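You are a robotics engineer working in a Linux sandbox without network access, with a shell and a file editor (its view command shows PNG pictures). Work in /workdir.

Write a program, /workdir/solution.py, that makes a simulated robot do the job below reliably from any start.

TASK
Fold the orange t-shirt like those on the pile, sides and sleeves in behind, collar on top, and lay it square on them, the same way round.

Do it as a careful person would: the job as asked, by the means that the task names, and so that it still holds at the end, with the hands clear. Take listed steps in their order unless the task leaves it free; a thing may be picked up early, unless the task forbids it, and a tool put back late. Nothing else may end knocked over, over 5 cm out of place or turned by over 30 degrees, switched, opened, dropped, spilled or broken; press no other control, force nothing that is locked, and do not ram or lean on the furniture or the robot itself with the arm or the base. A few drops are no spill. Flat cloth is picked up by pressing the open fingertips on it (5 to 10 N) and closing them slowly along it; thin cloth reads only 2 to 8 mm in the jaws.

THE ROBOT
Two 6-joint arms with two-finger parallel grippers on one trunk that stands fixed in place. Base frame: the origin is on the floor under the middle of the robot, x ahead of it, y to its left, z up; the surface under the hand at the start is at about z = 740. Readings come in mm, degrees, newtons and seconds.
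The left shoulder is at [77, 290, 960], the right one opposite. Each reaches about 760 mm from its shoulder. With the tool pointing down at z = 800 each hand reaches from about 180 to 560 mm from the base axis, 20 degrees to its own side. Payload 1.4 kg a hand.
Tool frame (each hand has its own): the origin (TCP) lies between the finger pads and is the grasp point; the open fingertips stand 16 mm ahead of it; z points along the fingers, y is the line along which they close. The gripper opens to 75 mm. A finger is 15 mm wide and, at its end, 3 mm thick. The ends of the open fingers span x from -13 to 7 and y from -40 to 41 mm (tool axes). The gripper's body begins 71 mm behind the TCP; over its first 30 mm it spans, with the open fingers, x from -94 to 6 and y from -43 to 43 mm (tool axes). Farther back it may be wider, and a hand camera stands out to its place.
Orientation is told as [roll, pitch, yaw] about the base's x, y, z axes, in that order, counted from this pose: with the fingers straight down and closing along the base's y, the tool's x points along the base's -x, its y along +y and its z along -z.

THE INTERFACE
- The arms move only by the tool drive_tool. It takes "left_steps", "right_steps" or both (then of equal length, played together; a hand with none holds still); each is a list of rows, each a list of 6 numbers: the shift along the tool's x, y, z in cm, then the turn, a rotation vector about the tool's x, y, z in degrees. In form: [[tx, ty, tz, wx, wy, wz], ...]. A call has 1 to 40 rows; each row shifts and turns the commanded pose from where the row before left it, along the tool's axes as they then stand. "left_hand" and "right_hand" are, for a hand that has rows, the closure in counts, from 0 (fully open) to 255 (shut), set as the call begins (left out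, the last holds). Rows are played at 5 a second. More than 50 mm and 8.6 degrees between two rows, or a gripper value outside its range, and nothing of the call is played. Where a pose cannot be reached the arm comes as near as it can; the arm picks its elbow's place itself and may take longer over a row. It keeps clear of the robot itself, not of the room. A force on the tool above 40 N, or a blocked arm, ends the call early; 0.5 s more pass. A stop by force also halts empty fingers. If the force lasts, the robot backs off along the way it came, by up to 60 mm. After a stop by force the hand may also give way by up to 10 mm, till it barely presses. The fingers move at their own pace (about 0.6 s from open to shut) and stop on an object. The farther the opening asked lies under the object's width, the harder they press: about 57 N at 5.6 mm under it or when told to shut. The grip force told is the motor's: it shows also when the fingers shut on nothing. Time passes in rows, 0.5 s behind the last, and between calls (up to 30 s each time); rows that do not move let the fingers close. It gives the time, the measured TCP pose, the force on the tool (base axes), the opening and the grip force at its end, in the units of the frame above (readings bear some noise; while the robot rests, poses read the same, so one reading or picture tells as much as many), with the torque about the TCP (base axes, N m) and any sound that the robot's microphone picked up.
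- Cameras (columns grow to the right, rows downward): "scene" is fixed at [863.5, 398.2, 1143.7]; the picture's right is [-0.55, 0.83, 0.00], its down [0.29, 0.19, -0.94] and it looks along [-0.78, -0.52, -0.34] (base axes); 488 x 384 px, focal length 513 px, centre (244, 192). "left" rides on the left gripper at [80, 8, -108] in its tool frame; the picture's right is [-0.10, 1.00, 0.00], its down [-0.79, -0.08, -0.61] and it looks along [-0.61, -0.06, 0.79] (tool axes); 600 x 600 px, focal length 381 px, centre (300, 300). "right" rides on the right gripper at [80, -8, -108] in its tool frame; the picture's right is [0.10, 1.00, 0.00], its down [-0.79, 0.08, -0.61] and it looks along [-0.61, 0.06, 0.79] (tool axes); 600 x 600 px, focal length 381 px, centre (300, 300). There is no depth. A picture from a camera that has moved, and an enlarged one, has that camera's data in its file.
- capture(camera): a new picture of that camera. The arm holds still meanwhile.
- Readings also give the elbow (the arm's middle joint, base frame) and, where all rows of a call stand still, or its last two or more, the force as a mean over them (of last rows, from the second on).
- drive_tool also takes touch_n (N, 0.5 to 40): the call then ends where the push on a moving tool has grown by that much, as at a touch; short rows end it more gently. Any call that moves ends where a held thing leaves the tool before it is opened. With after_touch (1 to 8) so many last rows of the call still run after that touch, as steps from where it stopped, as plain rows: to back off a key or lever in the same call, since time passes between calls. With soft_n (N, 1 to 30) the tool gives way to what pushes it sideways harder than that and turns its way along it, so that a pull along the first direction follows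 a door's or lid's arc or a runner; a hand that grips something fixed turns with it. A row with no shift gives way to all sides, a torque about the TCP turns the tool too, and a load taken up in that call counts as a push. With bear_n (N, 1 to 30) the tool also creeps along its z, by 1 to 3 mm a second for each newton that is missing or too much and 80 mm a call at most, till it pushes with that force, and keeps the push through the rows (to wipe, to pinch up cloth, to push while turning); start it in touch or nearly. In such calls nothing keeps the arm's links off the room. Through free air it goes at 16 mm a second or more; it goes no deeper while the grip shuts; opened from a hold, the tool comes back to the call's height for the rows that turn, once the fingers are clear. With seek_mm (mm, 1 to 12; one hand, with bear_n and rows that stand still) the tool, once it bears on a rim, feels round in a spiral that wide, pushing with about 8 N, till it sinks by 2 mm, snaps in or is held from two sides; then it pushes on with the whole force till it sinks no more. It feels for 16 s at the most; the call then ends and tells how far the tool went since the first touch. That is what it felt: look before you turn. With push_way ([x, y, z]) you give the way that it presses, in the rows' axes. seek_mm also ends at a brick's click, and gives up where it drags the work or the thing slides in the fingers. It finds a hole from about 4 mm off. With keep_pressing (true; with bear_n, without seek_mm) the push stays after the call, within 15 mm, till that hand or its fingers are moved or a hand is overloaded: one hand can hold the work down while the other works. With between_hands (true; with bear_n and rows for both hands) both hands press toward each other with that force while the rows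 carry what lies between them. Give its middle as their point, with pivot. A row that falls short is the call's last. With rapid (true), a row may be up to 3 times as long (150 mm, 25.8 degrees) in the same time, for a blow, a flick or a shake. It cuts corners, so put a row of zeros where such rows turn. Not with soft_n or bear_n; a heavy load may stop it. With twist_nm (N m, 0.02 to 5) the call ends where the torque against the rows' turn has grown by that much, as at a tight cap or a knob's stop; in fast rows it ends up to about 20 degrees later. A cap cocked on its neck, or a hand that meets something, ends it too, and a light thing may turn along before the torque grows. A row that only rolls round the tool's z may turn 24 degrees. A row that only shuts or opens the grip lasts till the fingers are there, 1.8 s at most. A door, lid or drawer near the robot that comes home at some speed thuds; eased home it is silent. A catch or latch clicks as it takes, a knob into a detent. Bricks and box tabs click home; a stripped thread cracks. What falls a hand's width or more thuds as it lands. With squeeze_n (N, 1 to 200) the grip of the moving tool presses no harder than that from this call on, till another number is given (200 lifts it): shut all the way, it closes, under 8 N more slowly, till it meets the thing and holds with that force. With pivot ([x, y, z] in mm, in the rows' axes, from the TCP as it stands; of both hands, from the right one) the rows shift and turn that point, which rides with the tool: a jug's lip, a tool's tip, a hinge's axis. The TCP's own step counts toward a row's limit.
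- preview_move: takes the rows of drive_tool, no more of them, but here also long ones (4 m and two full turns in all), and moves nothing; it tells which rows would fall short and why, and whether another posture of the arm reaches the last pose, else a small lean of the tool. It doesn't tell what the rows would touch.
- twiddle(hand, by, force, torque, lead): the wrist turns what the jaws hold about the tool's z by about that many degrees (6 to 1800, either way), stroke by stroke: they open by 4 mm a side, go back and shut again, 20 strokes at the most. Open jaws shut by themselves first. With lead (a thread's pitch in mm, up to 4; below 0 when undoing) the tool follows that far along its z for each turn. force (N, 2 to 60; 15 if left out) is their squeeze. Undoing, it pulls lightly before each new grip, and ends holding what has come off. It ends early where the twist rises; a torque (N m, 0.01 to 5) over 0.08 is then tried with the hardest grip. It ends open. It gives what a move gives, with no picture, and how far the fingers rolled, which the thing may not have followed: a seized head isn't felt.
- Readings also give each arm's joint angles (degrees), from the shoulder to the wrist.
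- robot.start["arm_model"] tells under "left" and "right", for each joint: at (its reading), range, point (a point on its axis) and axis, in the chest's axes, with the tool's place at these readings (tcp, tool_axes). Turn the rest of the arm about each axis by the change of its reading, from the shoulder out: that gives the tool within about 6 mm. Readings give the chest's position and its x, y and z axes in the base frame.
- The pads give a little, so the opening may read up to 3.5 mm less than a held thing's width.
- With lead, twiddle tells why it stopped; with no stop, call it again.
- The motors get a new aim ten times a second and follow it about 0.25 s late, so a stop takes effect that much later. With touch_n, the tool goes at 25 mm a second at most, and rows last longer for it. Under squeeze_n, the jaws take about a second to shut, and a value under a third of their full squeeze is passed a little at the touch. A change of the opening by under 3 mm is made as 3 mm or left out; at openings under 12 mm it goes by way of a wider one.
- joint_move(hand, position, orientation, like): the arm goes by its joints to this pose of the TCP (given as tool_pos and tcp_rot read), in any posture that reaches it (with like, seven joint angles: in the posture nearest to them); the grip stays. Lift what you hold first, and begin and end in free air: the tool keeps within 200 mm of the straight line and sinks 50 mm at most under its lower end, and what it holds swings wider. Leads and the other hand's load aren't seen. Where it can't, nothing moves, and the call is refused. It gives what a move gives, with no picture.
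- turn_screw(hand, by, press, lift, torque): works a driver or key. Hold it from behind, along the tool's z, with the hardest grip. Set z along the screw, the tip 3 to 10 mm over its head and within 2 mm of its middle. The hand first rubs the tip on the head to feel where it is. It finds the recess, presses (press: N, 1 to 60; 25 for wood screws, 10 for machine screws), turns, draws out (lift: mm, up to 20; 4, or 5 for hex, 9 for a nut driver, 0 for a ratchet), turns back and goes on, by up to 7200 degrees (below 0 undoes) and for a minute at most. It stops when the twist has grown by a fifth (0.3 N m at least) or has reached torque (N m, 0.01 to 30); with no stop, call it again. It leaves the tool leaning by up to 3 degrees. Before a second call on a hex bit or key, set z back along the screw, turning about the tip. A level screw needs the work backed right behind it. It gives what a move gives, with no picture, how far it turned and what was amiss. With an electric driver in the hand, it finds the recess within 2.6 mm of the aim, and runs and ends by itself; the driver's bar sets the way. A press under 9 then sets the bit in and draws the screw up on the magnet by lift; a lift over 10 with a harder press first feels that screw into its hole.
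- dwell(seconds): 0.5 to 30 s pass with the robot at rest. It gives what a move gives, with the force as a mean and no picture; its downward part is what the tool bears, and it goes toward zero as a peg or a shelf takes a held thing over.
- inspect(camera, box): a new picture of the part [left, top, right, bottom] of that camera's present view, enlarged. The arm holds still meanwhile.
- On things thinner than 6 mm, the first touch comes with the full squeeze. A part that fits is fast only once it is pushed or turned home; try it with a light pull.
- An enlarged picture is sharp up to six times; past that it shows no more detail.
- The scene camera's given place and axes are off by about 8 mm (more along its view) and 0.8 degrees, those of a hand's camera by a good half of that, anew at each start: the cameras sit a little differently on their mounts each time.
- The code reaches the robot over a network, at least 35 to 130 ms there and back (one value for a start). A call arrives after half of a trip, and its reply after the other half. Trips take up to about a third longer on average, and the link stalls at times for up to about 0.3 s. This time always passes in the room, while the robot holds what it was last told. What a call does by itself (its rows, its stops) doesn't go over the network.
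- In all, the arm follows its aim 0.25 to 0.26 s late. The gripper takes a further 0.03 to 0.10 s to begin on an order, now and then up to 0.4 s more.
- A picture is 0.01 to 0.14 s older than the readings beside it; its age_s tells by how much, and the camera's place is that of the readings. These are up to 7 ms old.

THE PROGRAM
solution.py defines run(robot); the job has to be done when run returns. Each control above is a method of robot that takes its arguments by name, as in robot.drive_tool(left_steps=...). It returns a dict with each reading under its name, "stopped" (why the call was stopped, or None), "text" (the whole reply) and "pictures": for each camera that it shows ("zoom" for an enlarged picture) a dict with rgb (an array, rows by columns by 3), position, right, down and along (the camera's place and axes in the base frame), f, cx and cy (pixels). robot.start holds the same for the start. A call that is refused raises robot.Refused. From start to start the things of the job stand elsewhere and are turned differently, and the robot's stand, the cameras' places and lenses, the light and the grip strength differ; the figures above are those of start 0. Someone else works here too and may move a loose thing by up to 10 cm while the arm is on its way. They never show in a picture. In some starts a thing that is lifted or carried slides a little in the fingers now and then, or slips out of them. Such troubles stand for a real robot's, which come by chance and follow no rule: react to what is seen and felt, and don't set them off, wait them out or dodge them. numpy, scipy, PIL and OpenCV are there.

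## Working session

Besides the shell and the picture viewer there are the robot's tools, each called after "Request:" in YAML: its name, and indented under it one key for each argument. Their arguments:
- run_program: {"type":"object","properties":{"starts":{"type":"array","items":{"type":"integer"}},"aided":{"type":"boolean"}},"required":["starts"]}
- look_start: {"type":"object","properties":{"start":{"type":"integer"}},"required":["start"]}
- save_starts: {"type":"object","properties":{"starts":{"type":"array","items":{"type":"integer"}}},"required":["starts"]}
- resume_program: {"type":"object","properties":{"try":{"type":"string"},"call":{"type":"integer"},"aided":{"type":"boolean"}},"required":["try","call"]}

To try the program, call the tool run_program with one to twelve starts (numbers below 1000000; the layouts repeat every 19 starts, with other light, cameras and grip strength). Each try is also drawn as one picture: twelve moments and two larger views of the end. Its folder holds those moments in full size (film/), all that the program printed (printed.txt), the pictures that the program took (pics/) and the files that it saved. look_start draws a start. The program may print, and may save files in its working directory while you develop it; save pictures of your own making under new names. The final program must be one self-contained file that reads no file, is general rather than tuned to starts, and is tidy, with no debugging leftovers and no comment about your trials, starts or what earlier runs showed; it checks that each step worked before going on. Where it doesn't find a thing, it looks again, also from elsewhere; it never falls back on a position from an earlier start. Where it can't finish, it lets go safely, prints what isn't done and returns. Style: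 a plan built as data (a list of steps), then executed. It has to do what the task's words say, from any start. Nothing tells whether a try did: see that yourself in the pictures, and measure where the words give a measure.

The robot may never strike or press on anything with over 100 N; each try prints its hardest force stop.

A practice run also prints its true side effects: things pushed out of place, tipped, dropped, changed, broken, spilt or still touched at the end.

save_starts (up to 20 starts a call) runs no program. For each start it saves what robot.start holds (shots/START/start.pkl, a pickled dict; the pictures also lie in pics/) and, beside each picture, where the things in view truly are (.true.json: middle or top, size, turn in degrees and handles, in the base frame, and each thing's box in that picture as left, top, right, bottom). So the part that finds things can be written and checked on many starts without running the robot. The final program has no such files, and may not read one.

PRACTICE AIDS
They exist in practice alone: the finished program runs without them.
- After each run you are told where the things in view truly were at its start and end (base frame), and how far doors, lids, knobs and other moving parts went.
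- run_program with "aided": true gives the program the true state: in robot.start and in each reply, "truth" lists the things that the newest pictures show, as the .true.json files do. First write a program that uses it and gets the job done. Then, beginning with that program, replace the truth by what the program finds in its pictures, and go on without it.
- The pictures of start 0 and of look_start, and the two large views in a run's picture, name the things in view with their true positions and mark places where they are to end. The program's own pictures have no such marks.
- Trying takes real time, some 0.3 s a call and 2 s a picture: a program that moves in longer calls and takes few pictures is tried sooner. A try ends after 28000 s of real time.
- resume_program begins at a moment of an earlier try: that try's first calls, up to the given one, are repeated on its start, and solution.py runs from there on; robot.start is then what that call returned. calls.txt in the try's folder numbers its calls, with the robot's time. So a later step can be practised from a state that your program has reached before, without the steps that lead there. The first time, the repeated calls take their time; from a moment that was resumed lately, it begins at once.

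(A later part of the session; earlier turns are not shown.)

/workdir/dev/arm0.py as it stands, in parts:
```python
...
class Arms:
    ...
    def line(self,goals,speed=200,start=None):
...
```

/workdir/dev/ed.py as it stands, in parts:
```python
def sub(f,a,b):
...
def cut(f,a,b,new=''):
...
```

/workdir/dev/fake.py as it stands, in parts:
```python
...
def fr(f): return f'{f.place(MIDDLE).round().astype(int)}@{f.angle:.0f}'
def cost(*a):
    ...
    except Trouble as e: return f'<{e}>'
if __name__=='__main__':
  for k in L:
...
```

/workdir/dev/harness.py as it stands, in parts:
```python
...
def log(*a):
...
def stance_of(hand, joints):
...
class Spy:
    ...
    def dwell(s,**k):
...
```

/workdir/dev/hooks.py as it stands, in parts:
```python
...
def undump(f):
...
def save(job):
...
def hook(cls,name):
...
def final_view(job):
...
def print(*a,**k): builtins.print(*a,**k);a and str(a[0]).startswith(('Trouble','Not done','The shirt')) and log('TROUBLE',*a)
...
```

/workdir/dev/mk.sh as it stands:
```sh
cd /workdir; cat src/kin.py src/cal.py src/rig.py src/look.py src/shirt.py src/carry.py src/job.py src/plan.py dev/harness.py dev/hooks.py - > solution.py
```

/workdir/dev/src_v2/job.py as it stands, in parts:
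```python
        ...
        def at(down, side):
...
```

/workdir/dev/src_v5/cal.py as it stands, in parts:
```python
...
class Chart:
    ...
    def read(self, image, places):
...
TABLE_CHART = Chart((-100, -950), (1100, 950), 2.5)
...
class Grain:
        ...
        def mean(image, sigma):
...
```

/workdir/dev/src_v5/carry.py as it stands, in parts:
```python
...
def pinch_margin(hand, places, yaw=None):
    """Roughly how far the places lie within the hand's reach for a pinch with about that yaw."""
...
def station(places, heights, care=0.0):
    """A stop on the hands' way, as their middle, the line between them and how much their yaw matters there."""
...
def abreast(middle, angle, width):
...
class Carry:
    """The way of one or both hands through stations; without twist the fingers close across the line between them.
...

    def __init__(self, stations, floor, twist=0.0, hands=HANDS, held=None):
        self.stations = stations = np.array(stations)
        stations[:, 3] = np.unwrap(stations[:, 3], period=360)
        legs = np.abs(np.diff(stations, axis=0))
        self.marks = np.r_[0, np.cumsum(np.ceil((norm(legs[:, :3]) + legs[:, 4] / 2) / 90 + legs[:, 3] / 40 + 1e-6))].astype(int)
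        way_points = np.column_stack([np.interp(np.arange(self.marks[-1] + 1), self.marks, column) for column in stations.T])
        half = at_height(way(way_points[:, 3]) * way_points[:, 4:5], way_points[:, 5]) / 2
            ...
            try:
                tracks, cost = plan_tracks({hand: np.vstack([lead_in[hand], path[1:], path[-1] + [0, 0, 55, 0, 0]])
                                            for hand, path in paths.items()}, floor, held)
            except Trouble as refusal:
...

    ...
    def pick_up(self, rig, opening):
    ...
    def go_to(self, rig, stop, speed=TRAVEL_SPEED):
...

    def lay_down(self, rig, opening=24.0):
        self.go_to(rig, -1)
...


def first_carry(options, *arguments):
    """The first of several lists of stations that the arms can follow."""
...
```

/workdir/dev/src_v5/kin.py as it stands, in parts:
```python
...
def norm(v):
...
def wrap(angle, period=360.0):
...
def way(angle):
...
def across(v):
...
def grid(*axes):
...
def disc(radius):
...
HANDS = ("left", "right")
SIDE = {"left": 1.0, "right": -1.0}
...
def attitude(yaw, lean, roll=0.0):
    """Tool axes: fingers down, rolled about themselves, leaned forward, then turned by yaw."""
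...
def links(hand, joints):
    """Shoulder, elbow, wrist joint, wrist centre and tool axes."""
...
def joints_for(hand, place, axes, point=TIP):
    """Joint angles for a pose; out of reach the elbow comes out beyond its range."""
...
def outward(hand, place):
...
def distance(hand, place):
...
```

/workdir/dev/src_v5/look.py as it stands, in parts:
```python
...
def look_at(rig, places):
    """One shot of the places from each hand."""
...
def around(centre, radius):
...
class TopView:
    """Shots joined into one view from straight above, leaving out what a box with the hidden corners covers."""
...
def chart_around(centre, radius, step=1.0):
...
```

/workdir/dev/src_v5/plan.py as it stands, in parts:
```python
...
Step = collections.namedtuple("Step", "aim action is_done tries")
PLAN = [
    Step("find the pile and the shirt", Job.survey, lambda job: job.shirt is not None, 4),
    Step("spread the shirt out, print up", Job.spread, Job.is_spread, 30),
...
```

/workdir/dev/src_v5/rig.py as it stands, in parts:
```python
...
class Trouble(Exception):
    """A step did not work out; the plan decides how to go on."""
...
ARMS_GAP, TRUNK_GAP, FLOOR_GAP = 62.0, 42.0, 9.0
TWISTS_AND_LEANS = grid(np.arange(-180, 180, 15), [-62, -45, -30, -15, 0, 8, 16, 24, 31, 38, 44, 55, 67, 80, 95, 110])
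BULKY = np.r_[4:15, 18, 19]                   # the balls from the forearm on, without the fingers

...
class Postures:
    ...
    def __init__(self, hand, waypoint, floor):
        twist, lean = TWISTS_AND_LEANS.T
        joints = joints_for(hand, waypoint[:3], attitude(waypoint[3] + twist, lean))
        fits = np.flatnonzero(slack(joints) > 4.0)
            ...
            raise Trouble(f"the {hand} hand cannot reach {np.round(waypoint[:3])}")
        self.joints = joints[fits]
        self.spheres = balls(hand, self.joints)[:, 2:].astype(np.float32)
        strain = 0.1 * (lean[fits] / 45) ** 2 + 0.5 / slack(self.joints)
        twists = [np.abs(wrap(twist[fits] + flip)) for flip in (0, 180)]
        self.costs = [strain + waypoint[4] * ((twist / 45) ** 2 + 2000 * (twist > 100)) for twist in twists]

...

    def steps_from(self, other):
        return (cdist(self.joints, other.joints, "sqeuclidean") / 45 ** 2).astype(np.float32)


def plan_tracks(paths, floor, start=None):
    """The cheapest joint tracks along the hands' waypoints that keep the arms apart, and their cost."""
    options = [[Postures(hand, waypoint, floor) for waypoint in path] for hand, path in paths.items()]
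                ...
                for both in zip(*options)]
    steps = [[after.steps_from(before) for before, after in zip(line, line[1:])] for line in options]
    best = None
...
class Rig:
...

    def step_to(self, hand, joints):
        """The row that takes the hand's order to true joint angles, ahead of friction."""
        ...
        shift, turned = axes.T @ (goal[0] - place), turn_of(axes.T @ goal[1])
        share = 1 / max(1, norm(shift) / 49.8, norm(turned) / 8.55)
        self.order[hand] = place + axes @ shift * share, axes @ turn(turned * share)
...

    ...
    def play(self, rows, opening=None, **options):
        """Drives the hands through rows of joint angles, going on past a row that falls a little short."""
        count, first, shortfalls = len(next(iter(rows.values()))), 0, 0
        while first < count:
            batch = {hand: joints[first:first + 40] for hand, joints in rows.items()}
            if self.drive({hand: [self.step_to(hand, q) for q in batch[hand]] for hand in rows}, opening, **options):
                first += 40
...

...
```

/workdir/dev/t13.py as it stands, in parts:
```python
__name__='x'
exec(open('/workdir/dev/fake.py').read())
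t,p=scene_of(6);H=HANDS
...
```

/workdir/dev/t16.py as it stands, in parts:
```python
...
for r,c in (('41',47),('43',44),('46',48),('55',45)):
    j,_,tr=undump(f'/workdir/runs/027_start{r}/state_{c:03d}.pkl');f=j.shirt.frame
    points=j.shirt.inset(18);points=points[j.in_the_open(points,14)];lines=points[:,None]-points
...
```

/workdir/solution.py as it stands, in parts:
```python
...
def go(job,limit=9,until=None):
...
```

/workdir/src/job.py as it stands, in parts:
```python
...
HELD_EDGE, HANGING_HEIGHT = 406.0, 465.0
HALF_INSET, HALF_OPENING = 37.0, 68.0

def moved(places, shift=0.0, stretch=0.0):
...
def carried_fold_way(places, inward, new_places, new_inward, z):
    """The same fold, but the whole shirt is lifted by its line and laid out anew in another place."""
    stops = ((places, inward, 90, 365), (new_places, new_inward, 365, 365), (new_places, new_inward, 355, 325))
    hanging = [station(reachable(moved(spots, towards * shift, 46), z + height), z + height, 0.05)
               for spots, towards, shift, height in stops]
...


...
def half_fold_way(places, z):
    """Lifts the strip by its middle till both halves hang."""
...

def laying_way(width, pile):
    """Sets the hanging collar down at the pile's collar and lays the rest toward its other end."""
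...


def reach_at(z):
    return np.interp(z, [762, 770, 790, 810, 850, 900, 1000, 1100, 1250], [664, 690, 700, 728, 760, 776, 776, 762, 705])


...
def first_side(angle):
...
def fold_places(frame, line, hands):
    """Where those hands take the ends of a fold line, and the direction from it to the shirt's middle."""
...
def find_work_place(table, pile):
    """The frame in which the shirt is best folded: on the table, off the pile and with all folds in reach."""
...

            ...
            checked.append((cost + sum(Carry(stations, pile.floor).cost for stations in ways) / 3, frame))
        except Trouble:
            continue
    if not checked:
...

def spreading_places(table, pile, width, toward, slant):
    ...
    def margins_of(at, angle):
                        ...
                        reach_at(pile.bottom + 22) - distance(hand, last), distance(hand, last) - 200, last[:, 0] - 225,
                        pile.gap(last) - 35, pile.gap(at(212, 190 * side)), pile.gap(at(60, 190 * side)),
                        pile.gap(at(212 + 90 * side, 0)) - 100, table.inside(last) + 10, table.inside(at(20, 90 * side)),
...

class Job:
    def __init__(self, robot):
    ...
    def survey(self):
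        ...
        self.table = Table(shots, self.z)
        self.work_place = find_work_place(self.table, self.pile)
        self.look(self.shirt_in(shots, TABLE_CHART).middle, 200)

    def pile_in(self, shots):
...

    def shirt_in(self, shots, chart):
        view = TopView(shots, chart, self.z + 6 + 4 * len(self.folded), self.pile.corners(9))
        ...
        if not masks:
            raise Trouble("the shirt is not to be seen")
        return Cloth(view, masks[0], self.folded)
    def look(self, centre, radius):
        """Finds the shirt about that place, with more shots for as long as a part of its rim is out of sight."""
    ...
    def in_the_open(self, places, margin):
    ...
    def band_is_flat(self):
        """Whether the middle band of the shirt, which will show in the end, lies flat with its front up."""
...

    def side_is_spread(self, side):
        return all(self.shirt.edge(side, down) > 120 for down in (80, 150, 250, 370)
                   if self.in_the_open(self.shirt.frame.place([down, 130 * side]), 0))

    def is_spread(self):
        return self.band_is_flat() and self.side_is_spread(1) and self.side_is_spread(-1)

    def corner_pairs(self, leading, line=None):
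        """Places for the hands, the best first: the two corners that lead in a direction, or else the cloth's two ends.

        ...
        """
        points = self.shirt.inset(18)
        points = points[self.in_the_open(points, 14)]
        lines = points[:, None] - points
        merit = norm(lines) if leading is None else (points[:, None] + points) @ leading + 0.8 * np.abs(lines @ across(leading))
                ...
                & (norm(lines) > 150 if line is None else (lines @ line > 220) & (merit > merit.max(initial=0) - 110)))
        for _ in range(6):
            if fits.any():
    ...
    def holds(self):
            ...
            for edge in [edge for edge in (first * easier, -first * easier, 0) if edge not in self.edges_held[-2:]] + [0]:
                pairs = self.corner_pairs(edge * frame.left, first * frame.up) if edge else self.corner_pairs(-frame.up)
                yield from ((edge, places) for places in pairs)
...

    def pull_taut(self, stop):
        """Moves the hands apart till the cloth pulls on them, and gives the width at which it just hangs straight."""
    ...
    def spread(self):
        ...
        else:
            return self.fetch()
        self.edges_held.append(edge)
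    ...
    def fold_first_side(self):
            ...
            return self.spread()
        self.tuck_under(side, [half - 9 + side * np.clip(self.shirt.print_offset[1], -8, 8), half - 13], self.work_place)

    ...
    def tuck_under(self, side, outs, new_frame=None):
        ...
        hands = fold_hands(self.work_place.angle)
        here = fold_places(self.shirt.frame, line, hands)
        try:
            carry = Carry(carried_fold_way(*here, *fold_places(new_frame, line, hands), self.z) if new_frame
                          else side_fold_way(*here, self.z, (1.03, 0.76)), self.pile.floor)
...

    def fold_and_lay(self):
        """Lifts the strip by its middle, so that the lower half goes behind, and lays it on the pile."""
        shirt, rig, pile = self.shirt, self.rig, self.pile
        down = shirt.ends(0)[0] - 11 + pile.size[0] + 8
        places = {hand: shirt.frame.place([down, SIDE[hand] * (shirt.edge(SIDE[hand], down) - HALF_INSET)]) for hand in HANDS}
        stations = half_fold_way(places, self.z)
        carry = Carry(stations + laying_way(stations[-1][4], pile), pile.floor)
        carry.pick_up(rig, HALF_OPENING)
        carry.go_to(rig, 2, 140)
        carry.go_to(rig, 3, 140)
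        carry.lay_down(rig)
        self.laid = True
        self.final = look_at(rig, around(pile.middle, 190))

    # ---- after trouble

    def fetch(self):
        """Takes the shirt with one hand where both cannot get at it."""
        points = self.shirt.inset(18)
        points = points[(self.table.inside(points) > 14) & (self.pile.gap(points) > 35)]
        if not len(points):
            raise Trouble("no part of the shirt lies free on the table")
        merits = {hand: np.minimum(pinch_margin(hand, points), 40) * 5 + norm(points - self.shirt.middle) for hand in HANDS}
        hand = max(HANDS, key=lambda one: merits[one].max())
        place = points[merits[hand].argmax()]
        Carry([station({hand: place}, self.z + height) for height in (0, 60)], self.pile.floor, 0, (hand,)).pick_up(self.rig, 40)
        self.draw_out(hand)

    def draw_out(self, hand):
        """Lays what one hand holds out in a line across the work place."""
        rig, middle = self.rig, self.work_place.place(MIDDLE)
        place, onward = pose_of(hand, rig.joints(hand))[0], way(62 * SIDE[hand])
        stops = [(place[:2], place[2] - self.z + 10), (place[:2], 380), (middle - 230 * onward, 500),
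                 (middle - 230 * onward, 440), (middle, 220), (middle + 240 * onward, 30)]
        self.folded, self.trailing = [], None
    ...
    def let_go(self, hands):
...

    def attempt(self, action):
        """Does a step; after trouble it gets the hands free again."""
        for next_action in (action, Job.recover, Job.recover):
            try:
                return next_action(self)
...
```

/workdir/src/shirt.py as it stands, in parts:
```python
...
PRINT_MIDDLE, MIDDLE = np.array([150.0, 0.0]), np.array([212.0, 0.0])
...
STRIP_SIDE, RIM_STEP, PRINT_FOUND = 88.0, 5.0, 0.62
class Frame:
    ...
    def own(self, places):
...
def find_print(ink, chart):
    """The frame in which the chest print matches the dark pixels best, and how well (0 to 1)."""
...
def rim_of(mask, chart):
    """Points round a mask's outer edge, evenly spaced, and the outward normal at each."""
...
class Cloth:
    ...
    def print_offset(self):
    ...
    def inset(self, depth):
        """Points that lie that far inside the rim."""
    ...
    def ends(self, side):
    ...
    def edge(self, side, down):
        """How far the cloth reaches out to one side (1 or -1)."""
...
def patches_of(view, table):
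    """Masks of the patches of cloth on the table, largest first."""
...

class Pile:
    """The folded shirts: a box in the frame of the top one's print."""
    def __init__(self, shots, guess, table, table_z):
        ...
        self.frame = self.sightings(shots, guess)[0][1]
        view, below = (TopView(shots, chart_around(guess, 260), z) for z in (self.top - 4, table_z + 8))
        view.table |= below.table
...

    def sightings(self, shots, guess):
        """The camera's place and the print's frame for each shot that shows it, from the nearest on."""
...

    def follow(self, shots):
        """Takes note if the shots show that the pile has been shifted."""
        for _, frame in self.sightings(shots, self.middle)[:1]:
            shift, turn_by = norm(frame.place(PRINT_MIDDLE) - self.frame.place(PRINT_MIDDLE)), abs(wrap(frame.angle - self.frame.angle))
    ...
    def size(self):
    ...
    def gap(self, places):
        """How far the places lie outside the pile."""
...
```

```bash
cd /workdir
python3 - <<'E'
exec(open('dev/ed.py').read())
# --- rig: roll postures, rapid rows
sub('src/rig.py','''TWISTS_AND_LEANS = grid(np.arange(-180, 180, 15), [-62, -45, -30, -15, 0, 8, 16, 24, 31, 38, 44, 55, 67, 80, 95, 110])
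''','''ATTITUDES = grid(np.arange(-180, 180, 15), [-62, -45, -30, -15, 0, 8, 16, 24, 31, 38, 44, 55, 67, 80, 95, 110], [0])
FAR_ATTITUDES = np.vstack([ATTITUDES, grid(np.arange(-180, 180, 7.5), [74, 87, 103], [-60, -35, 0, 35, 60])])
''')
sub('src/rig.py','''        twist, lean = TWISTS_AND_LEANS.T
        joints = joints_for(hand, waypoint[:3], attitude(waypoint[3] + twist, lean))''','''        twist, lean, roll = (FAR_ATTITUDES if distance(hand, waypoint) > 720 else ATTITUDES).T
        joints = joints_for(hand, waypoint[:3], attitude(waypoint[3] + twist, lean, roll))''')
sub('src/rig.py','strain = 0.1 * (lean[fits] / 45) ** 2 +','strain = 0.1 * (lean[fits] / 45) ** 2 + np.abs(roll[fits]) / 100 +')
sub('src/rig.py','def step_to(self, hand, joints):','def step_to(self, hand, joints, stride):')
sub('src/rig.py','max(1, norm(shift) / 49.8, norm(turned) / 8.55)','max(1, norm(shift) / (49.8 * stride), norm(turned) / (8.55 * stride))')
sub('src/rig.py','''        while first < count:''','''        stride = 3 if options.get("rapid") else 1
        while first < count:''')
sub('src/rig.py','self.step_to(hand, q) for','self.step_to(hand, q, stride) for')
sub('src/carry.py','''    def lay_down(self''','''    def swing_to(self, rig, stop):
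        """Goes through the stations up to that one, each in the time of one row."""
        rows = [mark for mark in self.marks if self.at < mark <= self.marks[stop]]
        rig.play({hand: track[rows] for hand, track in self.tracks.items()}, rapid=True)
        self.at = self.marks[stop]

    def lay_down(self''')
# --- job
sub('src/job.py','''    stops = ((places, inward, 90, 365), (new_places, new_inward, 365, 365), (new_places, new_inward, 355, 325))
''','''    sag = norm(new_places["left"] - new_places["right"]) - norm(places["left"] - places["right"])
    stops = ((moved(places, 0, sag - 10), inward, 90, 365), (new_places, new_inward, 365, 365), (new_places, new_inward, 355, 325))
''')
sub('src/job.py','''        here = fold_places(self.shirt.frame, line, hands)
        try:
            carry = Carry(carried_fold_way(*here, *fold_places(new_frame, line, hands), self.z) if new_frame''','''        here = fold_places(self.shirt.frame, line, hands)
        try:
            carry = Carry(carried_fold_way(*here, *fold_places(new_frame, np.c_[FOLD_ENDS, line[:, 1]], hands), self.z) if new_frame''')
sub('src/job.py','HALF_INSET, HALF_OPENING = 37.0, 68.0','FOLD_ENDS = (43.0, 400.0)\nHALF_INSET, HALF_OPENING, ALL_LAYERS = 37.0, 68.0, 5.0')
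sub('src/job.py','[half - 9 + side * np.clip(self.shirt.print_offset[1], -8, 8), half - 13]','[half - 14 + side * np.clip(self.shirt.print_offset[1], -6, 6), half - 14]')
cut('src/job.py','def laying_way(','def reach_at','''LAYING = ((15, 258), (0, 220), (88, 140), (166, 64), (205, 26))
SWINGING = ((130, 262), (185, 262), (240, 262), (185, 262), (130, 250), (135, 135), (172, 64), (205, 26))


def laying_way(width, pile, stops):
    """Sets the hanging collar down at the pile's collar and lays the rest toward its other end."""
    stations = []
    for down, height in stops:
        places = abreast(pile.frame.place([down, pile.box[1].mean()]), pile.frame.angle + 90, width)
        stations.append(station(places, pile.top + height, np.interp(height, [26, 220], [0.8, 0.2])))
    return stations


''')
sub('src/job.py','''    def is_spread(self):
        return self.band_is_flat() and self.side_is_spread(1) and self.side_is_spread(-1)''','''    def is_spread(self):
        if not self.band_is_flat():
            return False
        first = first_side(self.work_place.angle)
        return self.side_is_spread(first) and self.side_is_spread(-first, 85)''')
sub('src/job.py','''    def side_is_spread(self, side):
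        return all(self.shirt.edge(side, down) > 120 for''','''    def side_is_spread(self, side, least=120):
        return all(self.shirt.edge(side, down) > least for''')
cut('src/job.py','    def corner_pairs(','        for _ in range(6)','''    def corner_pairs(self, leading=None, line=None, width=150):
        """Places for the hands, the best first: the two corners that lead in a direction, or else the cloth's two ends.

        They lie at least that width apart; with a line, the left hand's place lies that far along it from the other.
        """
        points = self.shirt.inset(18)
        points = points[self.in_the_open(points, 14)]
        lines = points[:, None] - points
        merit = norm(lines) if leading is None else (points[:, None] + points) @ leading + 0.8 * np.abs(lines @ across(leading))
        fits = (np.outer(*(pinch_margin(hand, points) > 0 for hand in HANDS)) & (lines[..., 1] > -0.35 * norm(lines))
                & ((norm(lines) if line is None else lines @ line) > width))
        if leading is not None:
            fits &= merit > merit.max(initial=-np.inf) - 120
''')
cut('src/job.py','''                pairs = self.corner_pairs(edge * frame.left''','    def pull_taut','''                pairs = self.corner_pairs(edge * frame.left, first * frame.up, 220) if edge else self.corner_pairs(-frame.up)
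                yield from ((edge, places) for places in pairs)
        if self.trailing is not None:
            for leading in (self.trailing, across(self.trailing), -across(self.trailing)):
                yield from ((None, places) for places in self.corner_pairs(leading, width=240))
        yield from ((None, places) for places in self.corner_pairs())

''')
sub('src/job.py','pile.gap(at(212, 190 * side)), pile.gap(at(60, 190 * side))','pile.gap(at(212, 205 * side)), pile.gap(at(60, 205 * side))')
cut('src/job.py','    def fold_and_lay(','    # ---- after trouble','''    def fold_and_lay(self):
        """Lifts the strip by its middle, so that the lower half goes behind, and lays it on the pile."""
        shirt, rig = self.shirt, self.rig
        self.pile = pile = Pile(look_at(rig, around(self.pile.middle, 190)), self.pile.middle, self.table, self.z)
        down = shirt.ends(0)[0] - 11 + pile.size[0] + 8
        places = {hand: shirt.frame.place([down, SIDE[hand] * (shirt.edge(SIDE[hand], down) - HALF_INSET)]) for hand in HANDS}
        lift = half_fold_way(places, self.z)
        carry = first_carry((lift + laying_way(lift[-1][4], pile, stops) for stops in (LAYING, SWINGING)), pile.floor)
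        carry.pick_up(rig, HALF_OPENING)
        if min(map(rig.width, HANDS)) < ALL_LAYERS:
            self.let_go(HANDS)
            carry.pick_up(rig, HALF_OPENING)
        self.folded, self.shirt = [], None
        carry.go_to(rig, len(lift) - 1, 140)
        carry.go_to(rig, len(lift), 140)
        if len(carry.stations) == len(lift) + len(SWINGING):
            rig.robot.dwell(seconds=1.5)
            carry.swing_to(rig, -3)
        carry.lay_down(rig)
        self.laid = self.lies_square(look_at(rig, around(pile.middle, 190)))

    def lies_square(self, shots):
        """Whether the shots show the shirt's print above the pile's, with no cloth sticking out."""
        pile = self.pile
        height, frame = locate_print(shots, pile.middle, pile.top + 30)
        if frame is None:
            return False
        view = TopView(shots, chart_around(pile.middle, 260), pile.top + 15)
        rim = rim_of(patches_of(view, self.table)[0], view.chart)[0]
        offset = pile.frame.own(frame.place(PRINT_MIDDLE)) - PRINT_MIDDLE
        return bool(height > pile.top + 8 and np.abs(offset).max() < 28 and abs(wrap(frame.angle - pile.frame.angle)) < 12
                    and pile.gap(rim).max() < 28)

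''')
# --- pile
cut('src/shirt.py','class Pile:','        view, below =','''def sightings(shots, guess, z):
    """The camera's place and the print's frame at that height for each shot that shows it, from the nearest on."""
    found = []
    for shot in sorted(shots, key=lambda shot: norm(shot.position[:2] - guess)):
        view = TopView([shot], chart_around(guess, 220), z)
        near_cloth = cv2.erode(cv2.dilate(view.cloth.astype(np.uint8), disc(20)), disc(28)) > 0
        frame, score = find_print(view.ink & near_cloth, view.chart)
        if score > PRINT_FOUND:
            found.append((shot.position, frame))
    return found


def locate_print(shots, guess, z):
    """The height near z at which the lines of sight to a print meet, and its frame there (None if none is seen)."""
    found = sightings(shots, guess, z)
    for _ in range(2):
        if len(found) > 1:
            spots = np.array([frame.place(PRINT_MIDDLE) for _, frame in found])
            lenses = np.array([lens for lens, _ in found])
            slants = (lenses[:, :2] - spots) / (lenses[:, 2:] - z)
            slants -= slants.mean(0)
            z -= (slants * spots).sum() / ((slants ** 2).sum() + 0.01)
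            found = sightings(shots, guess, z)
    return z, found[0][1] if found else None


class Pile:
    """The folded shirts: a box in the frame of the top one's print."""

    def __init__(self, shots, guess, table, table_z):
        self.bottom = table_z
        self.top, self.frame = locate_print(shots, guess, table_z + 35)
        if self.frame is None:
            raise Trouble("the pile is not to be seen")
''')
cut('src/shirt.py','    def sightings(self','    def follow(')
sub('src/shirt.py','self.sightings(shots, self.middle)[:1]','sightings(shots, self.middle, self.top)[:1]')
sub('src/job.py','''        self.work_place = find_work_place(self.table, self.pile)
        self.look(self.shirt_in(shots, TABLE_CHART).middle, 200)
''','''        self.work_place = find_work_place(self.table, self.pile)
''')
sub('src/job.py','''    def shirt_in(self''','''    def find_shirt(self):
        """Looks for the shirt on the table; where it is not there, it can only lie on the pile."""
        try:
            self.look(self.work_place.place(MIDDLE), 300)
        except Unseen:
            spots = self.pile.frame.place(grid([120, 185], [-45, 0, 45]))
            self.fetch(spots, self.pile.top + 12)

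    def shirt_in(self''')
sub('src/job.py','raise Trouble("the shirt is not to be seen")','raise Unseen("the shirt is not to be seen")')
sub('src/job.py','''            except Trouble:
                if elsewhere is None:''','''            except Unseen:
                if elsewhere is None:''')
sub('src/job.py','''class Job:''','''class Unseen(Trouble):
    """The shirt is in none of the shots."""


class Job:''')
cut('src/job.py','    def fetch(self):','    def draw_out','''    def fetch(self, points, z):
        """Takes the shirt by one of these points with one hand, where both cannot get at it."""
        merits = {hand: np.minimum(pinch_margin(hand, points), 40) * 5 + norm(points - points.mean(0)) for hand in HANDS}
        hand = max(HANDS, key=lambda one: merits[one].max())
        place = points[merits[hand].argmax()]
        Carry([station({hand: place}, z + height) for height in (0, 60)], self.pile.floor, 0, (hand,)).pick_up(self.rig, 40)
        self.draw_out(hand)

''')
sub('src/job.py','return self.fetch()','return self.fetch(self.free_rim(), z)')
sub('src/job.py','''        points = self.shirt.inset(18)
        points = points[self.in_the_open(points, 14)]
        lines''','''        points = self.free_rim()
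        lines''')
sub('src/job.py','''    def corner_pairs(self''','''    def free_rim(self):
        """Places just inside the shirt's rim where the fingers can press on the table."""
        points = self.shirt.inset(18)
        points = points[self.in_the_open(points, 14)]
        if not len(points):
            raise Trouble("no part of the shirt lies free on the table")
        return points

    def corner_pairs(self''')
sub('src/job.py','''340)


    def attempt''','''340)

    def attempt''')
sub('src/plan.py','''    Step("find the pile and the shirt", Job.survey, lambda job: job.shirt is not None, 4),''','''    Step("find the pile", Job.survey, lambda job: job.work_place is not None, 3),
    Step("find the shirt", Job.find_shirt, lambda job: job.shirt is not None, 10),''')
E
cat >> dev/hooks.py <<'E'
@hook(Job,'lies_square')
def _(old,s,shots):
    p=s.pile;h,f=locate_print(shots,p.middle,p.top+30);v=TopView(shots,chart_around(p.middle,260),p.top+15);rim=rim_of(patches_of(v,s.table)[0],v.chart)[0];o=p.frame.own(rim);r=old(s,shots)
    log('PACKET',r,'rise',round(h-p.top),*((p.frame.own(f.place(PRINT_MIDDLE))-PRINT_MIDDLE,wrap(f.angle-p.frame.angle)) if f else ()),'out',round(p.gap(rim).max()),'collar/right',p.box[:,0]-o.min(0),'fold/left',o.max(0)-p.box[:,1])
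    s.final=shots;final_view(s);save(s);return r
E
cat > dev/t17.py <<'E'
exec(open('/workdir/dev/fake.py').read().split("if __name__")[0]);print=builtins.print
for r,c in (('39',88),('55',124),('41',97)):
    j,_,tr=undump(f'/workdir/runs/027_start{r}/state_{c:03d}.pkl');shirt,pile=j.shirt,j.pile;print(r,pile.middle,pile.frame.angle,fr(shirt.frame))
    down = shirt.ends(0)[0] - 11 + pile.size[0] + 8
    places = {hand: shirt.frame.place([down, SIDE[hand] * (shirt.edge(SIDE[hand], down) - HALF_INSET)]) for hand in HANDS}
    lift = half_fold_way(places, j.z)
    for stops in(LAYING,SWINGING):
        st=laying_way(lift[-1][4],pile,stops);print([[round(distance(h,p)) for h,p in abreast(s[:2],s[3],s[4]).items()] for s in st])
        try: c=Carry(lift+st,pile.floor)
        except Trouble as e: print(e);continue
        print(c.cost)
        for i in c.marks: print('   ',*[(np.round(stance_of(h,t[i])).astype(int),t[i].round()) for h,t in c.tracks.items()])
E
sh dev/mk.sh </dev/null; python3 dev/t17.py | sed 's/array//g; s/\.,/,/g; s/  */ /g'
```

```text
39 [ 779.9 -135.1] 47.0 [518 154]@14
[[813, 853], [818, 865], [792, 793], [776, 732], [771, 702]]
the left hand cannot reach [ 806. -24. 1036.]
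[[782, 759], [773, 717], [768, 677], [773, 717], [782, 759], [781, 756], [775, 727], [771, 702]]
the hands would wring the cloth or meet each other
55 [ 722.8 -184.3] 49.5 [484 131]@16
[[775, 787], [778, 799], [763, 731], [759, 675], [759, 649]]
the right hand cannot reach [ 842. -137. 995.]
[[760, 700], [759, 662], [761, 626], [759, 662], [760, 700], [760, 697], [758, 671], [759, 649]]
40.092744821973305
 (([463, 184, 739, -74, 44]), ([ 4, 40, 113, 9, 49, -63.])) (([493, 81, 739, 106, 44]), ([ 32, 76, 39, 50, 48, -68.]))
 (([462, 187, 849, -74, 31]), ([ 9, 27, 99, 40, 62, -61.])) (([494, 78, 849, 106, 67]), ([ 26, 63, 53, 42, 25, -65.]))
 (([ 462, 190, 1004, -59, 31]), ([ 10, 18, 76, 65, 67, -45.])) (([ 495, 75, 1004, 91, 67]), ([ 27, 39, 64, 31, 34, -38.]))
 (([ 666, -158, 1037, -33, 87]), ([38, 63, 37, -7, 95, 0.])) (([ 757, -236, 1037, 50, 95]), ([ -8, 64, 44, -27, 33, 8.]))
 (([ 630, -200, 1037, -40, 87]), ([41, 62, 39, -8, 91, 0.])) (([ 722, -278, 1037, 50, 95]), ([-12, 55, 62, -38, 28, 9.]))
 (([ 595, -242, 1037, -48, 87]), ([45, 64, 35, -6, 87, -0.])) (([ 686, -320, 1037, 50, 95]), ([-18, 49, 74, -45, 23, 12.]))
 (([ 630, -200, 1037, -40, 87]), ([41, 62, 39, -8, 91, 0.])) (([ 722, -278, 1037, 50, 95]), ([-12, 55, 62, -38, 28, 9.]))
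 (([ 666, -158, 1025, -40, 87]), ([ 36, 63, 40, -10, 86, -0.])) (([ 757, -236, 1025, 50, 95]), ([ -8, 65, 46, -30, 33, 8.]))
 (([ 663, -162, 910, -41, 80]), ([ 37, 70, 45, -15, 86, -1.])) (([ 754, -240, 910, 49, 80]), ([ -7, 70, 43, -5, 35, -15.]))
 (([ 639, -190, 839, -40, 74]), ([ 40, 79, 38, -11, 90, -0.])) (([ 730, -268, 839, 50, 67]), ([ -8, 72, 40, 16, 39, -32.]))
 (([ 617, -215, 801, -51, 74]), ([ 46, 86, 34, -14, 95, -33.])) (([ 709, -293, 801, 49, 67]), ([-11, 70, 53, 7, 37, -35.]))
41 [ 453.4 -264.3] 0.0 [476 132]@15
[[708, 492], [718, 507], [659, 419], [613, 341], [592, 302]]
11.537269849505183
 (([443, 175, 743, -75, 44]), ([ 6, 37, 118, 7, 49, -63.])) (([468, 80, 743, -75, -30]), ([ 30, 69, 59, 44, 61, 107.]))
 (([442, 178, 853, -75, 44]), ([ 5, 21, 111, 30, 49, -63.])) (([468, 77, 853, -75, -30]), ([ 29, 59, 52, 60, 61, 107.]))
 (([ 441, 181, 1008, -60, 38]), ([ 9, 10, 88, 56, 61, -45.])) (([ 469, 74, 1008, -75, -62]), ([ 23, 51, 54, 59, 29, 108.]))
 (([ 551, -209, 1035, -75, 80]), ([38, 57, 42, 4, 53, -8.])) (([ 551, -319, 1035, -120, -45]), ([-21, 37, 59, 75, 46, 102.]))
 (([ 566, -209, 997, -75, 80]), ([37, 61, 42, -0, 52, -8.])) (([ 566, -319, 997, -120, -45]), ([-21, 40, 63, 68, 46, 103.]))
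 (([ 478, -209, 917, -75, 55]), ([ 45, 57, 47, 25, 66, -18.])) (([ 478, -319, 917, -105, -30]), ([-21, 34, 81, 68, 60, 83.]))
 (([ 400, -209, 841, -90, 44]), ([ 51, 58, 54, 31, 64, -30.])) (([ 400, -319, 841, -90, -30]), ([-24, 35, 99, 59, 63, 63.]))
 (([ 361, -209, 803, -90, 38]), ([ 55, 58, 60, 29, 69, -29.])) (([ 361, -319, 803, -90, -30]), ([-27, 34, 112, 49, 63, 60.]))
[[633, 377], [602, 322], [575, 267], [602, 322], [633, 377], [630, 372], [609, 335], [592, 302]]
11.881067798477147
 (([443, 175, 743, -75, 44]), ([ 6, 37, 118, 7, 49, -63.])) (([468, 80, 743, -75, -30]), ([ 30, 69, 59, 44, 61, 107.]))
 (([442, 178, 853, -75, 44]), ([ 5, 21, 111, 30, 49, -63.])) (([468, 77, 853, -75, -30]), ([ 29, 59, 52, 60, 61, 107.]))
 (([ 441, 181, 1008, -60, 38]), ([ 9, 10, 88, 56, 61, -45.])) (([ 469, 74, 1008, -75, -62]), ([ 23, 51, 54, 59, 29, 108.]))
 (([ 436, -209, 1039, -75, 67]), ([ 47, 37, 64, 15, 65, -12.])) (([ 436, -319, 1039, -120, -30]), ([-23, 14, 83, 79, 60, 98.]))
 (([ 381, -209, 1039, -90, 67]), ([ 48, 34, 68, 18, 52, -19.])) (([ 381, -319, 1039, -120, -30]), ([-28, 3, 95, 80, 60, 93.]))
 (([ 326, -209, 1039, -105, 67]), ([ 50, 33, 67, 26, 41, -29.])) (([ 326, -319, 1039, -120, -30]), ([-34, -6, 104, 84, 60, 86.]))
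 (([ 381, -209, 1039, -90, 67]), ([ 48, 34, 68, 18, 52, -19.])) (([ 381, -319, 1039, -120, -30]), ([-28, 3, 95, 80, 60, 93.]))
 (([ 436, -209, 1027, -75, 67]), ([ 47, 37, 67, 12, 65, -12.])) (([ 436, -319, 1027, -120, -30]), ([-23, 13, 86, 76, 60, 98.]))
 (([ 431, -209, 912, -90, 55]), ([ 46, 53, 53, 28, 55, -29.])) (([ 431, -319, 912, -105, -30]), ([-23, 26, 96, 63, 60, 80.]))
 (([ 394, -209, 841, -90, 44]), ([ 51, 57, 56, 30, 64, -30.])) (([ 394, -319, 841, -90, -30]), ([-24, 34, 101, 58, 63, 62.]))
 (([ 361, -209, 803, -90, 38]), ([ 55, 58, 60, 29, 69, -29.])) (([ 361, -319, 803, -90, -30]), ([-27, 34, 112, 49, 63, 60.]))
```

```bash
cd /workdir; python3 - <<'E'
exec(open('dev/ed.py').read())
cut('src/rig.py','FAR_ATTITUDES =','BULKY','''FAR_ATTITUDES = grid([-30, -14, -7, 0, 7, 14, 30], [62, 75, 88, 103], [-88, -60, -30, 0, 30, 60, 88])
''')
sub('src/rig.py','''        twist, lean, roll = (FAR_ATTITUDES if distance(hand, waypoint) > 720 else ATTITUDES).T
''','''        far = FAR_ATTITUDES + [outward(hand, waypoint) - waypoint[3], 0, 0]
        twist, lean, roll = (np.vstack([ATTITUDES, far]) if distance(hand, waypoint) > 620 else ATTITUDES).T
''')
sub('src/rig.py','''        twists = [np.abs(wrap(twist[fits] + flip)) for flip in (0, 180)]''','''        twists = [np.abs(wrap(twist + roll * np.abs(way(twist)[:, 1]) + flip))[fits] for flip in (0, 180)]''')
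sub('src/rig.py','np.abs(roll[fits]) / 100','np.abs(roll[fits]) / 200')
E
sh dev/mk.sh </dev/null; python3 dev/t17.py | sed 's/array//g; s/\.,/,/g; s/  */ /g' | head -34
```

```text
39 [ 779.9 -135.1] 47.0 [518 154]@14
[[813, 853], [818, 865], [792, 793], [776, 732], [771, 702]]
the left hand cannot reach [ 806. -24. 1036.]
[[782, 759], [773, 717], [768, 677], [773, 717], [782, 759], [781, 756], [775, 727], [771, 702]]
72.85113633111885
 (([482, 197, 740, -91, 44]), ([ 1, 50, 91, 38, 46, -89.])) (([508, 99, 740, 89, 44]), ([ 34, 70, 54, 28, 55, -46.]))
 (([482, 200, 850, -91, 44]), ([ 1, 38, 84, 57, 46, -90.])) (([508, 96, 850, 89, 44]), ([ 34, 62, 44, 46, 55, -46.]))
 (([ 481, 203, 1005, -61, 38]), ([ 5, 19, 77, 61, 59, -49.])) (([ 509, 93, 1005, 89, 67]), ([ 29, 43, 57, 31, 37, -35.]))
 (([ 727, -108, 1040, -43, 110]), ([ 28, 79, 29, -38, 76, 5.])) (([ 811, -186, 1040, 31, 103]), ([ 2, 71, 40, -37, 54, -20.]))
 (([ 690, -148, 1040, -49, 103]), ([ 31, 71, 38, -32, 72, 4.])) (([ 773, -226, 1040, 47, 95]), ([ -6, 68, 36, -22, 37, 7.]))
 (([ 652, -188, 1040, -53, 103]), ([ 35, 68, 43, -35, 72, 4.])) (([ 736, -266, 1040, 47, 95]), ([-11, 56, 59, -34, 33, 8.]))
 (([ 690, -148, 1040, -49, 103]), ([ 31, 71, 38, -32, 72, 4.])) (([ 773, -226, 1040, 47, 95]), ([ -6, 68, 36, -22, 37, 7.]))
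 (([ 727, -108, 1028, -43, 110]), ([ 28, 79, 30, -40, 76, 5.])) (([ 811, -186, 1028, 31, 103]), ([ 2, 71, 41, -39, 54, -20.]))
 (([ 724, -111, 913, -28, 88]), ([ 28, 81, 35, -24, 86, 60.])) (([ 807, -189, 913, 38, 88]), ([ -0, 82, 28, -18, 51, -2.]))
 (([ 699, -139, 842, 11, 87]), ([ 30, 95, 28, -31, 85, 88.])) (([ 782, -216, 842, 45, 75]), ([ 0, 72, 54, -17, 55, -41.]))
 (([ 676, -163, 804, 52, 27]), ([ 34, 90, 35, -20, 94, 89.])) (([ 760, -240, 804, 50, 61]), ([ -0, 71, 52, 0, 59, -48.]))
55 [ 722.8 -184.3] 49.5 [484 131]@16
[[775, 787], [778, 799], [763, 731], [759, 675], [759, 649]]
the right hand cannot reach [ 842. -137. 995.]
[[760, 700], [759, 662], [761, 626], [759, 662], [760, 700], [760, 697], [758, 671], [759, 649]]
40.2430724886764
 (([463, 184, 739, -74, 44]), ([ 4, 40, 113, 9, 49, -63.])) (([493, 81, 739, 106, 44]), ([ 32, 76, 39, 50, 48, -68.]))
 (([462, 187, 849, -74, 44]), ([ 4, 25, 106, 31, 49, -64.])) (([494, 78, 849, 91, 44]), ([ 33, 55, 56, 42, 54, -49.]))
 (([ 462, 190, 1004, -59, 38]), ([ 7, 14, 84, 56, 61, -45.])) (([ 495, 75, 1004, 91, 67]), ([ 27, 39, 64, 31, 34, -38.]))
 (([ 666, -158, 1037, -44, 88]), ([35, 63, 38, -9, 81, -0.])) (([ 757, -236, 1037, 50, 95]), ([ -8, 64, 44, -27, 33, 8.]))
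 (([ 630, -200, 1037, -48, 88]), ([39, 62, 39, -9, 81, -0.])) (([ 722, -278, 1037, 50, 95]), ([-12, 55, 62, -38, 28, 9.]))
 (([ 595, -242, 1037, -52, 88]), ([43, 64, 36, -8, 81, -0.])) (([ 686, -320, 1037, 50, 95]), ([-18, 49, 74, -45, 23, 12.]))
 (([ 630, -200, 1037, -48, 88]), ([39, 62, 39, -9, 81, -0.])) (([ 722, -278, 1037, 50, 95]), ([-12, 55, 62, -38, 28, 9.]))
 (([ 666, -158, 1025, -44, 88]), ([ 35, 63, 41, -12, 81, -0.])) (([ 757, -236, 1025, 50, 95]), ([ -8, 65, 46, -30, 33, 8.]))
 (([ 663, -162, 910, -37, 75]), ([37, 73, 34, -2, 90, -0.])) (([ 754, -240, 910, 49, 80]), ([ -7, 70, 43, -5, 35, -15.]))
 (([ 639, -190, 839, -32, 75]), ([ 38, 79, 41, -14, 88, 29.])) (([ 730, -268, 839, 50, 67]), ([ -8, 72, 40, 16, 39, -32.]))
 (([ 617, -215, 801, -19, 74]), ([ 39, 86, 39, -20, 86, 59.])) (([ 709, -293, 801, 49, 67]), ([-11, 70, 53, 7, 37, -35.]))
41 [ 453.4 -264.3] 0.0 [476 132]@15
[[708, 492], [718, 507], [659, 419], [613, 341], [592, 302]]
```

```bash
cd /workdir; python3 - <<'E'
exec(open('dev/ed.py').read())
cut('src/rig.py','FAR_ATTITUDES =','BULKY','''FAR_ATTITUDES = grid([-30, -15, -7, 0, 7, 15, 30], [62, 75, 86, 96, 106], np.arange(-88, 89, 22))
''')
sub('src/rig.py','''        self.joints = joints[fits]
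''','''        self.joints = joints[fits]
        self.axes = links(hand, self.joints)[-1].reshape(-1, 9)
''')
sub('src/rig.py','''    def steps_from(self, other):
        return (cdist(self.joints, other.joints, "sqeuclidean") / 45 ** 2).astype(np.float32)''','''    def steps_from(self, other, rapid):
        too_far = rapid and cdist(self.axes, other.axes) > math.sqrt(8) * math.sin(math.radians(25.4 / 2))
        return (cdist(self.joints, other.joints, "sqeuclidean") / 45 ** 2 + 20 * too_far).astype(np.float32)''')
sub('src/rig.py','''def plan_tracks(paths, floor, start=None):
    """The cheapest joint tracks along the hands' waypoints that keep the arms apart, and their cost."""''','''def plan_tracks(paths, floor, start=None, rapid=0):
    """The cheapest joint tracks along the hands' waypoints that keep the arms apart, and their cost.

    Each of the last `rapid` legs is to fit into one rapid row.
    """''')
sub('src/rig.py','''[[after.steps_from(before) for before, after in zip(line, line[1:])] for line in options]''','''[[line[k].steps_from(line[k - 1], k >= len(line) - rapid) for k in range(1, len(line))] for line in options]''')
sub('src/carry.py','hands=HANDS, held=None):','hands=HANDS, held=None, rapid=0):')
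sub('src/carry.py','floor, held)','floor, held, rapid)')
sub('src/job.py','''        carry = first_carry((lift + laying_way(lift[-1][4], pile, stops) for stops in (LAYING, SWINGING)), pile.floor)
''','''        try:
            carry, swings = Carry(lift + laying_way(lift[-1][4], pile, LAYING), pile.floor), False
        except Trouble:
            carry, swings = Carry(lift + laying_way(lift[-1][4], pile, SWINGING), pile.floor, rapid=len(SWINGING) + 1), True
''')
sub('src/job.py','if len(carry.stations) == len(lift) + len(SWINGING):','if swings:')
cut('src/job.py','LAYING = ','def reach_at','''LAYING = ((15, 258, 0.2), (0, 220, 0.2), (88, 140, 0.3), (166, 64, 0.5), (205, 26, 0.8))
SWINGING = ((130, 262, 0.5), (185, 262, 0.5), (240, 262, 0.5), (185, 262, 0.5), (130, 250, 0.5), (135, 135, 0.5),
            (172, 64, 0.5), (205, 26, 0.8))


def laying_way(width, pile, stops):
    """Sets the hanging collar down at the pile's collar and lays the rest toward its other end."""
    return [station(abreast(pile.frame.place([down, pile.box[1].mean()]), pile.frame.angle + 90, width), pile.top + height, care)
            for down, height, care in stops]


''')
sub('dev/t17.py','Carry(lift+st,pile.floor)','Carry(lift+st,pile.floor,rapid=9*(stops is SWINGING))')
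E
sh dev/mk.sh </dev/null; time python3 dev/t17.py | sed 's/array//g; s/\.,/,/g; s/  */ /g' | head -32
```

```text
39 [ 779.9 -135.1] 47.0 [518 154]@14
[[813, 853], [818, 865], [792, 793], [776, 732], [771, 702]]
the left hand cannot reach [ 806. -24. 1036.]
[[782, 759], [773, 717], [768, 677], [773, 717], [782, 759], [781, 756], [775, 727], [771, 702]]
48.071661981240915
 (([482, 197, 740, -91, 44]), ([ 1, 50, 91, 38, 46, -89.])) (([508, 99, 740, 89, 44]), ([ 34, 70, 54, 28, 55, -46.]))
 (([482, 200, 850, -91, 44]), ([ 1, 38, 84, 57, 46, -90.])) (([508, 96, 850, 89, 44]), ([ 34, 62, 44, 46, 55, -46.]))
 (([ 481, 203, 1005, -61, 38]), ([ 5, 19, 77, 61, 59, -49.])) (([ 509, 93, 1005, 89, 67]), ([ 29, 43, 57, 31, 37, -35.]))
 (([ 727, -108, 1040, -38, 106]), ([ 29, 74, 35, -35, 81, 3.])) (([ 811, -186, 1040, 36, 96]), ([ 1, 71, 31, -20, 53, -17.]))
 (([ 690, -148, 1040, -50, 106]), ([ 31, 72, 37, -37, 71, 6.])) (([ 773, -226, 1040, 38, 86]), ([ -2, 54, 53, -12, 52, -25.]))
 (([ 652, -188, 1040, -58, 110]), ([ 34, 75, 37, -44, 67, 9.])) (([ 736, -266, 1040, 39, 75]), ([ -4, 45, 57, 6, 54, -33.]))
 (([ 690, -148, 1040, -50, 106]), ([ 31, 72, 37, -37, 71, 6.])) (([ 773, -226, 1040, 38, 86]), ([ -2, 54, 53, -12, 52, -25.]))
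 (([ 727, -108, 1028, -38, 106]), ([ 29, 74, 36, -37, 81, 3.])) (([ 811, -186, 1028, 36, 96]), ([ 1, 71, 34, -22, 53, -17.]))
 (([ 724, -111, 913, -41, 96]), ([ 28, 83, 35, -34, 79, 23.])) (([ 807, -189, 913, 40, 86]), ([ 1, 76, 40, -20, 53, -25.]))
 (([ 699, -139, 842, -31, 86]), ([ 31, 87, 36, -29, 87, 44.])) (([ 782, -216, 842, 43, 75]), ([ -0, 73, 51, -15, 55, -33.]))
 (([ 676, -163, 804, -28, 86]), ([ 33, 96, 28, -31, 86, 66.])) (([ 760, -240, 804, 46, 62]), ([ -1, 72, 49, 2, 59, -41.]))
55 [ 722.8 -184.3] 49.5 [484 131]@16
[[775, 787], [778, 799], [763, 731], [759, 675], [759, 649]]
the right hand cannot reach [ 842. -137. 995.]
[[760, 700], [759, 662], [761, 626], [759, 662], [760, 700], [760, 697], [758, 671], [759, 649]]
45.719105238049735
 (([463, 184, 739, -74, 44]), ([ 4, 40, 113, 9, 49, -63.])) (([493, 81, 739, 106, 44]), ([ 32, 76, 39, 50, 48, -68.]))
 (([462, 187, 849, -74, 44]), ([ 4, 25, 106, 31, 49, -64.])) (([494, 78, 849, 91, 44]), ([ 33, 55, 56, 42, 54, -49.]))
 (([ 462, 190, 1004, -59, 38]), ([ 7, 14, 84, 56, 61, -45.])) (([ 495, 75, 1004, 91, 67]), ([ 27, 39, 64, 31, 34, -38.]))
 (([ 666, -158, 1037, -52, 96]), ([ 32, 64, 44, -25, 70, 2.])) (([ 757, -236, 1037, 41, 75]), ([ -2, 54, 42, 12, 54, -33.]))
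 (([ 630, -200, 1037, -56, 95]), ([ 37, 63, 45, -23, 71, 2.])) (([ 722, -278, 1037, 49, 80]), ([-11, 57, 38, 14, 31, -17.]))
 (([ 595, -242, 1037, -56, 95]), ([ 42, 63, 46, -24, 77, 1.])) (([ 686, -320, 1037, 49, 80]), ([-16, 48, 54, 11, 26, -21.]))
 (([ 630, -200, 1037, -56, 95]), ([ 37, 63, 45, -23, 71, 2.])) (([ 722, -278, 1037, 49, 80]), ([-11, 57, 38, 14, 31, -17.]))
 (([ 666, -158, 1025, -52, 96]), ([ 32, 64, 46, -27, 70, 2.])) (([ 757, -236, 1025, 41, 75]), ([ -2, 53, 46, 9, 54, -33.]))
 (([ 663, -162, 910, -52, 86]), ([ 33, 72, 47, -25, 71, -1.])) (([ 754, -240, 910, 46, 62]), ([ -1, 63, 42, 18, 59, -41.]))
 (([ 639, -190, 839, -53, 75]), ([ 40, 78, 41, -14, 83, -24.])) (([ 730, -268, 839, 50, 67]), ([ -8, 72, 40, 16, 39, -32.]))
 (([ 617, -215, 801, -57, 75]), ([ 46, 85, 38, -18, 93, -43.])) (([ 709, -293, 801, 49, 67]), ([-11, 70, 53, 7, 37, -35.]))
real	0m11.345s
user	0m9.578s
sys	0m1.964s
```

```bash
cd /workdir; cat > dev/r1.py <<'E'
@hook(Job,'fold_and_lay')
def _(old,s):
    old(s);s.laid=True
def run(robot):
    go(Job(robot),13)
E
cat dev/r1.py | sh dev/mk.sh; python3 -m pyflakes solution.py 2>/dev/null | head
```

```text
(no output)
```

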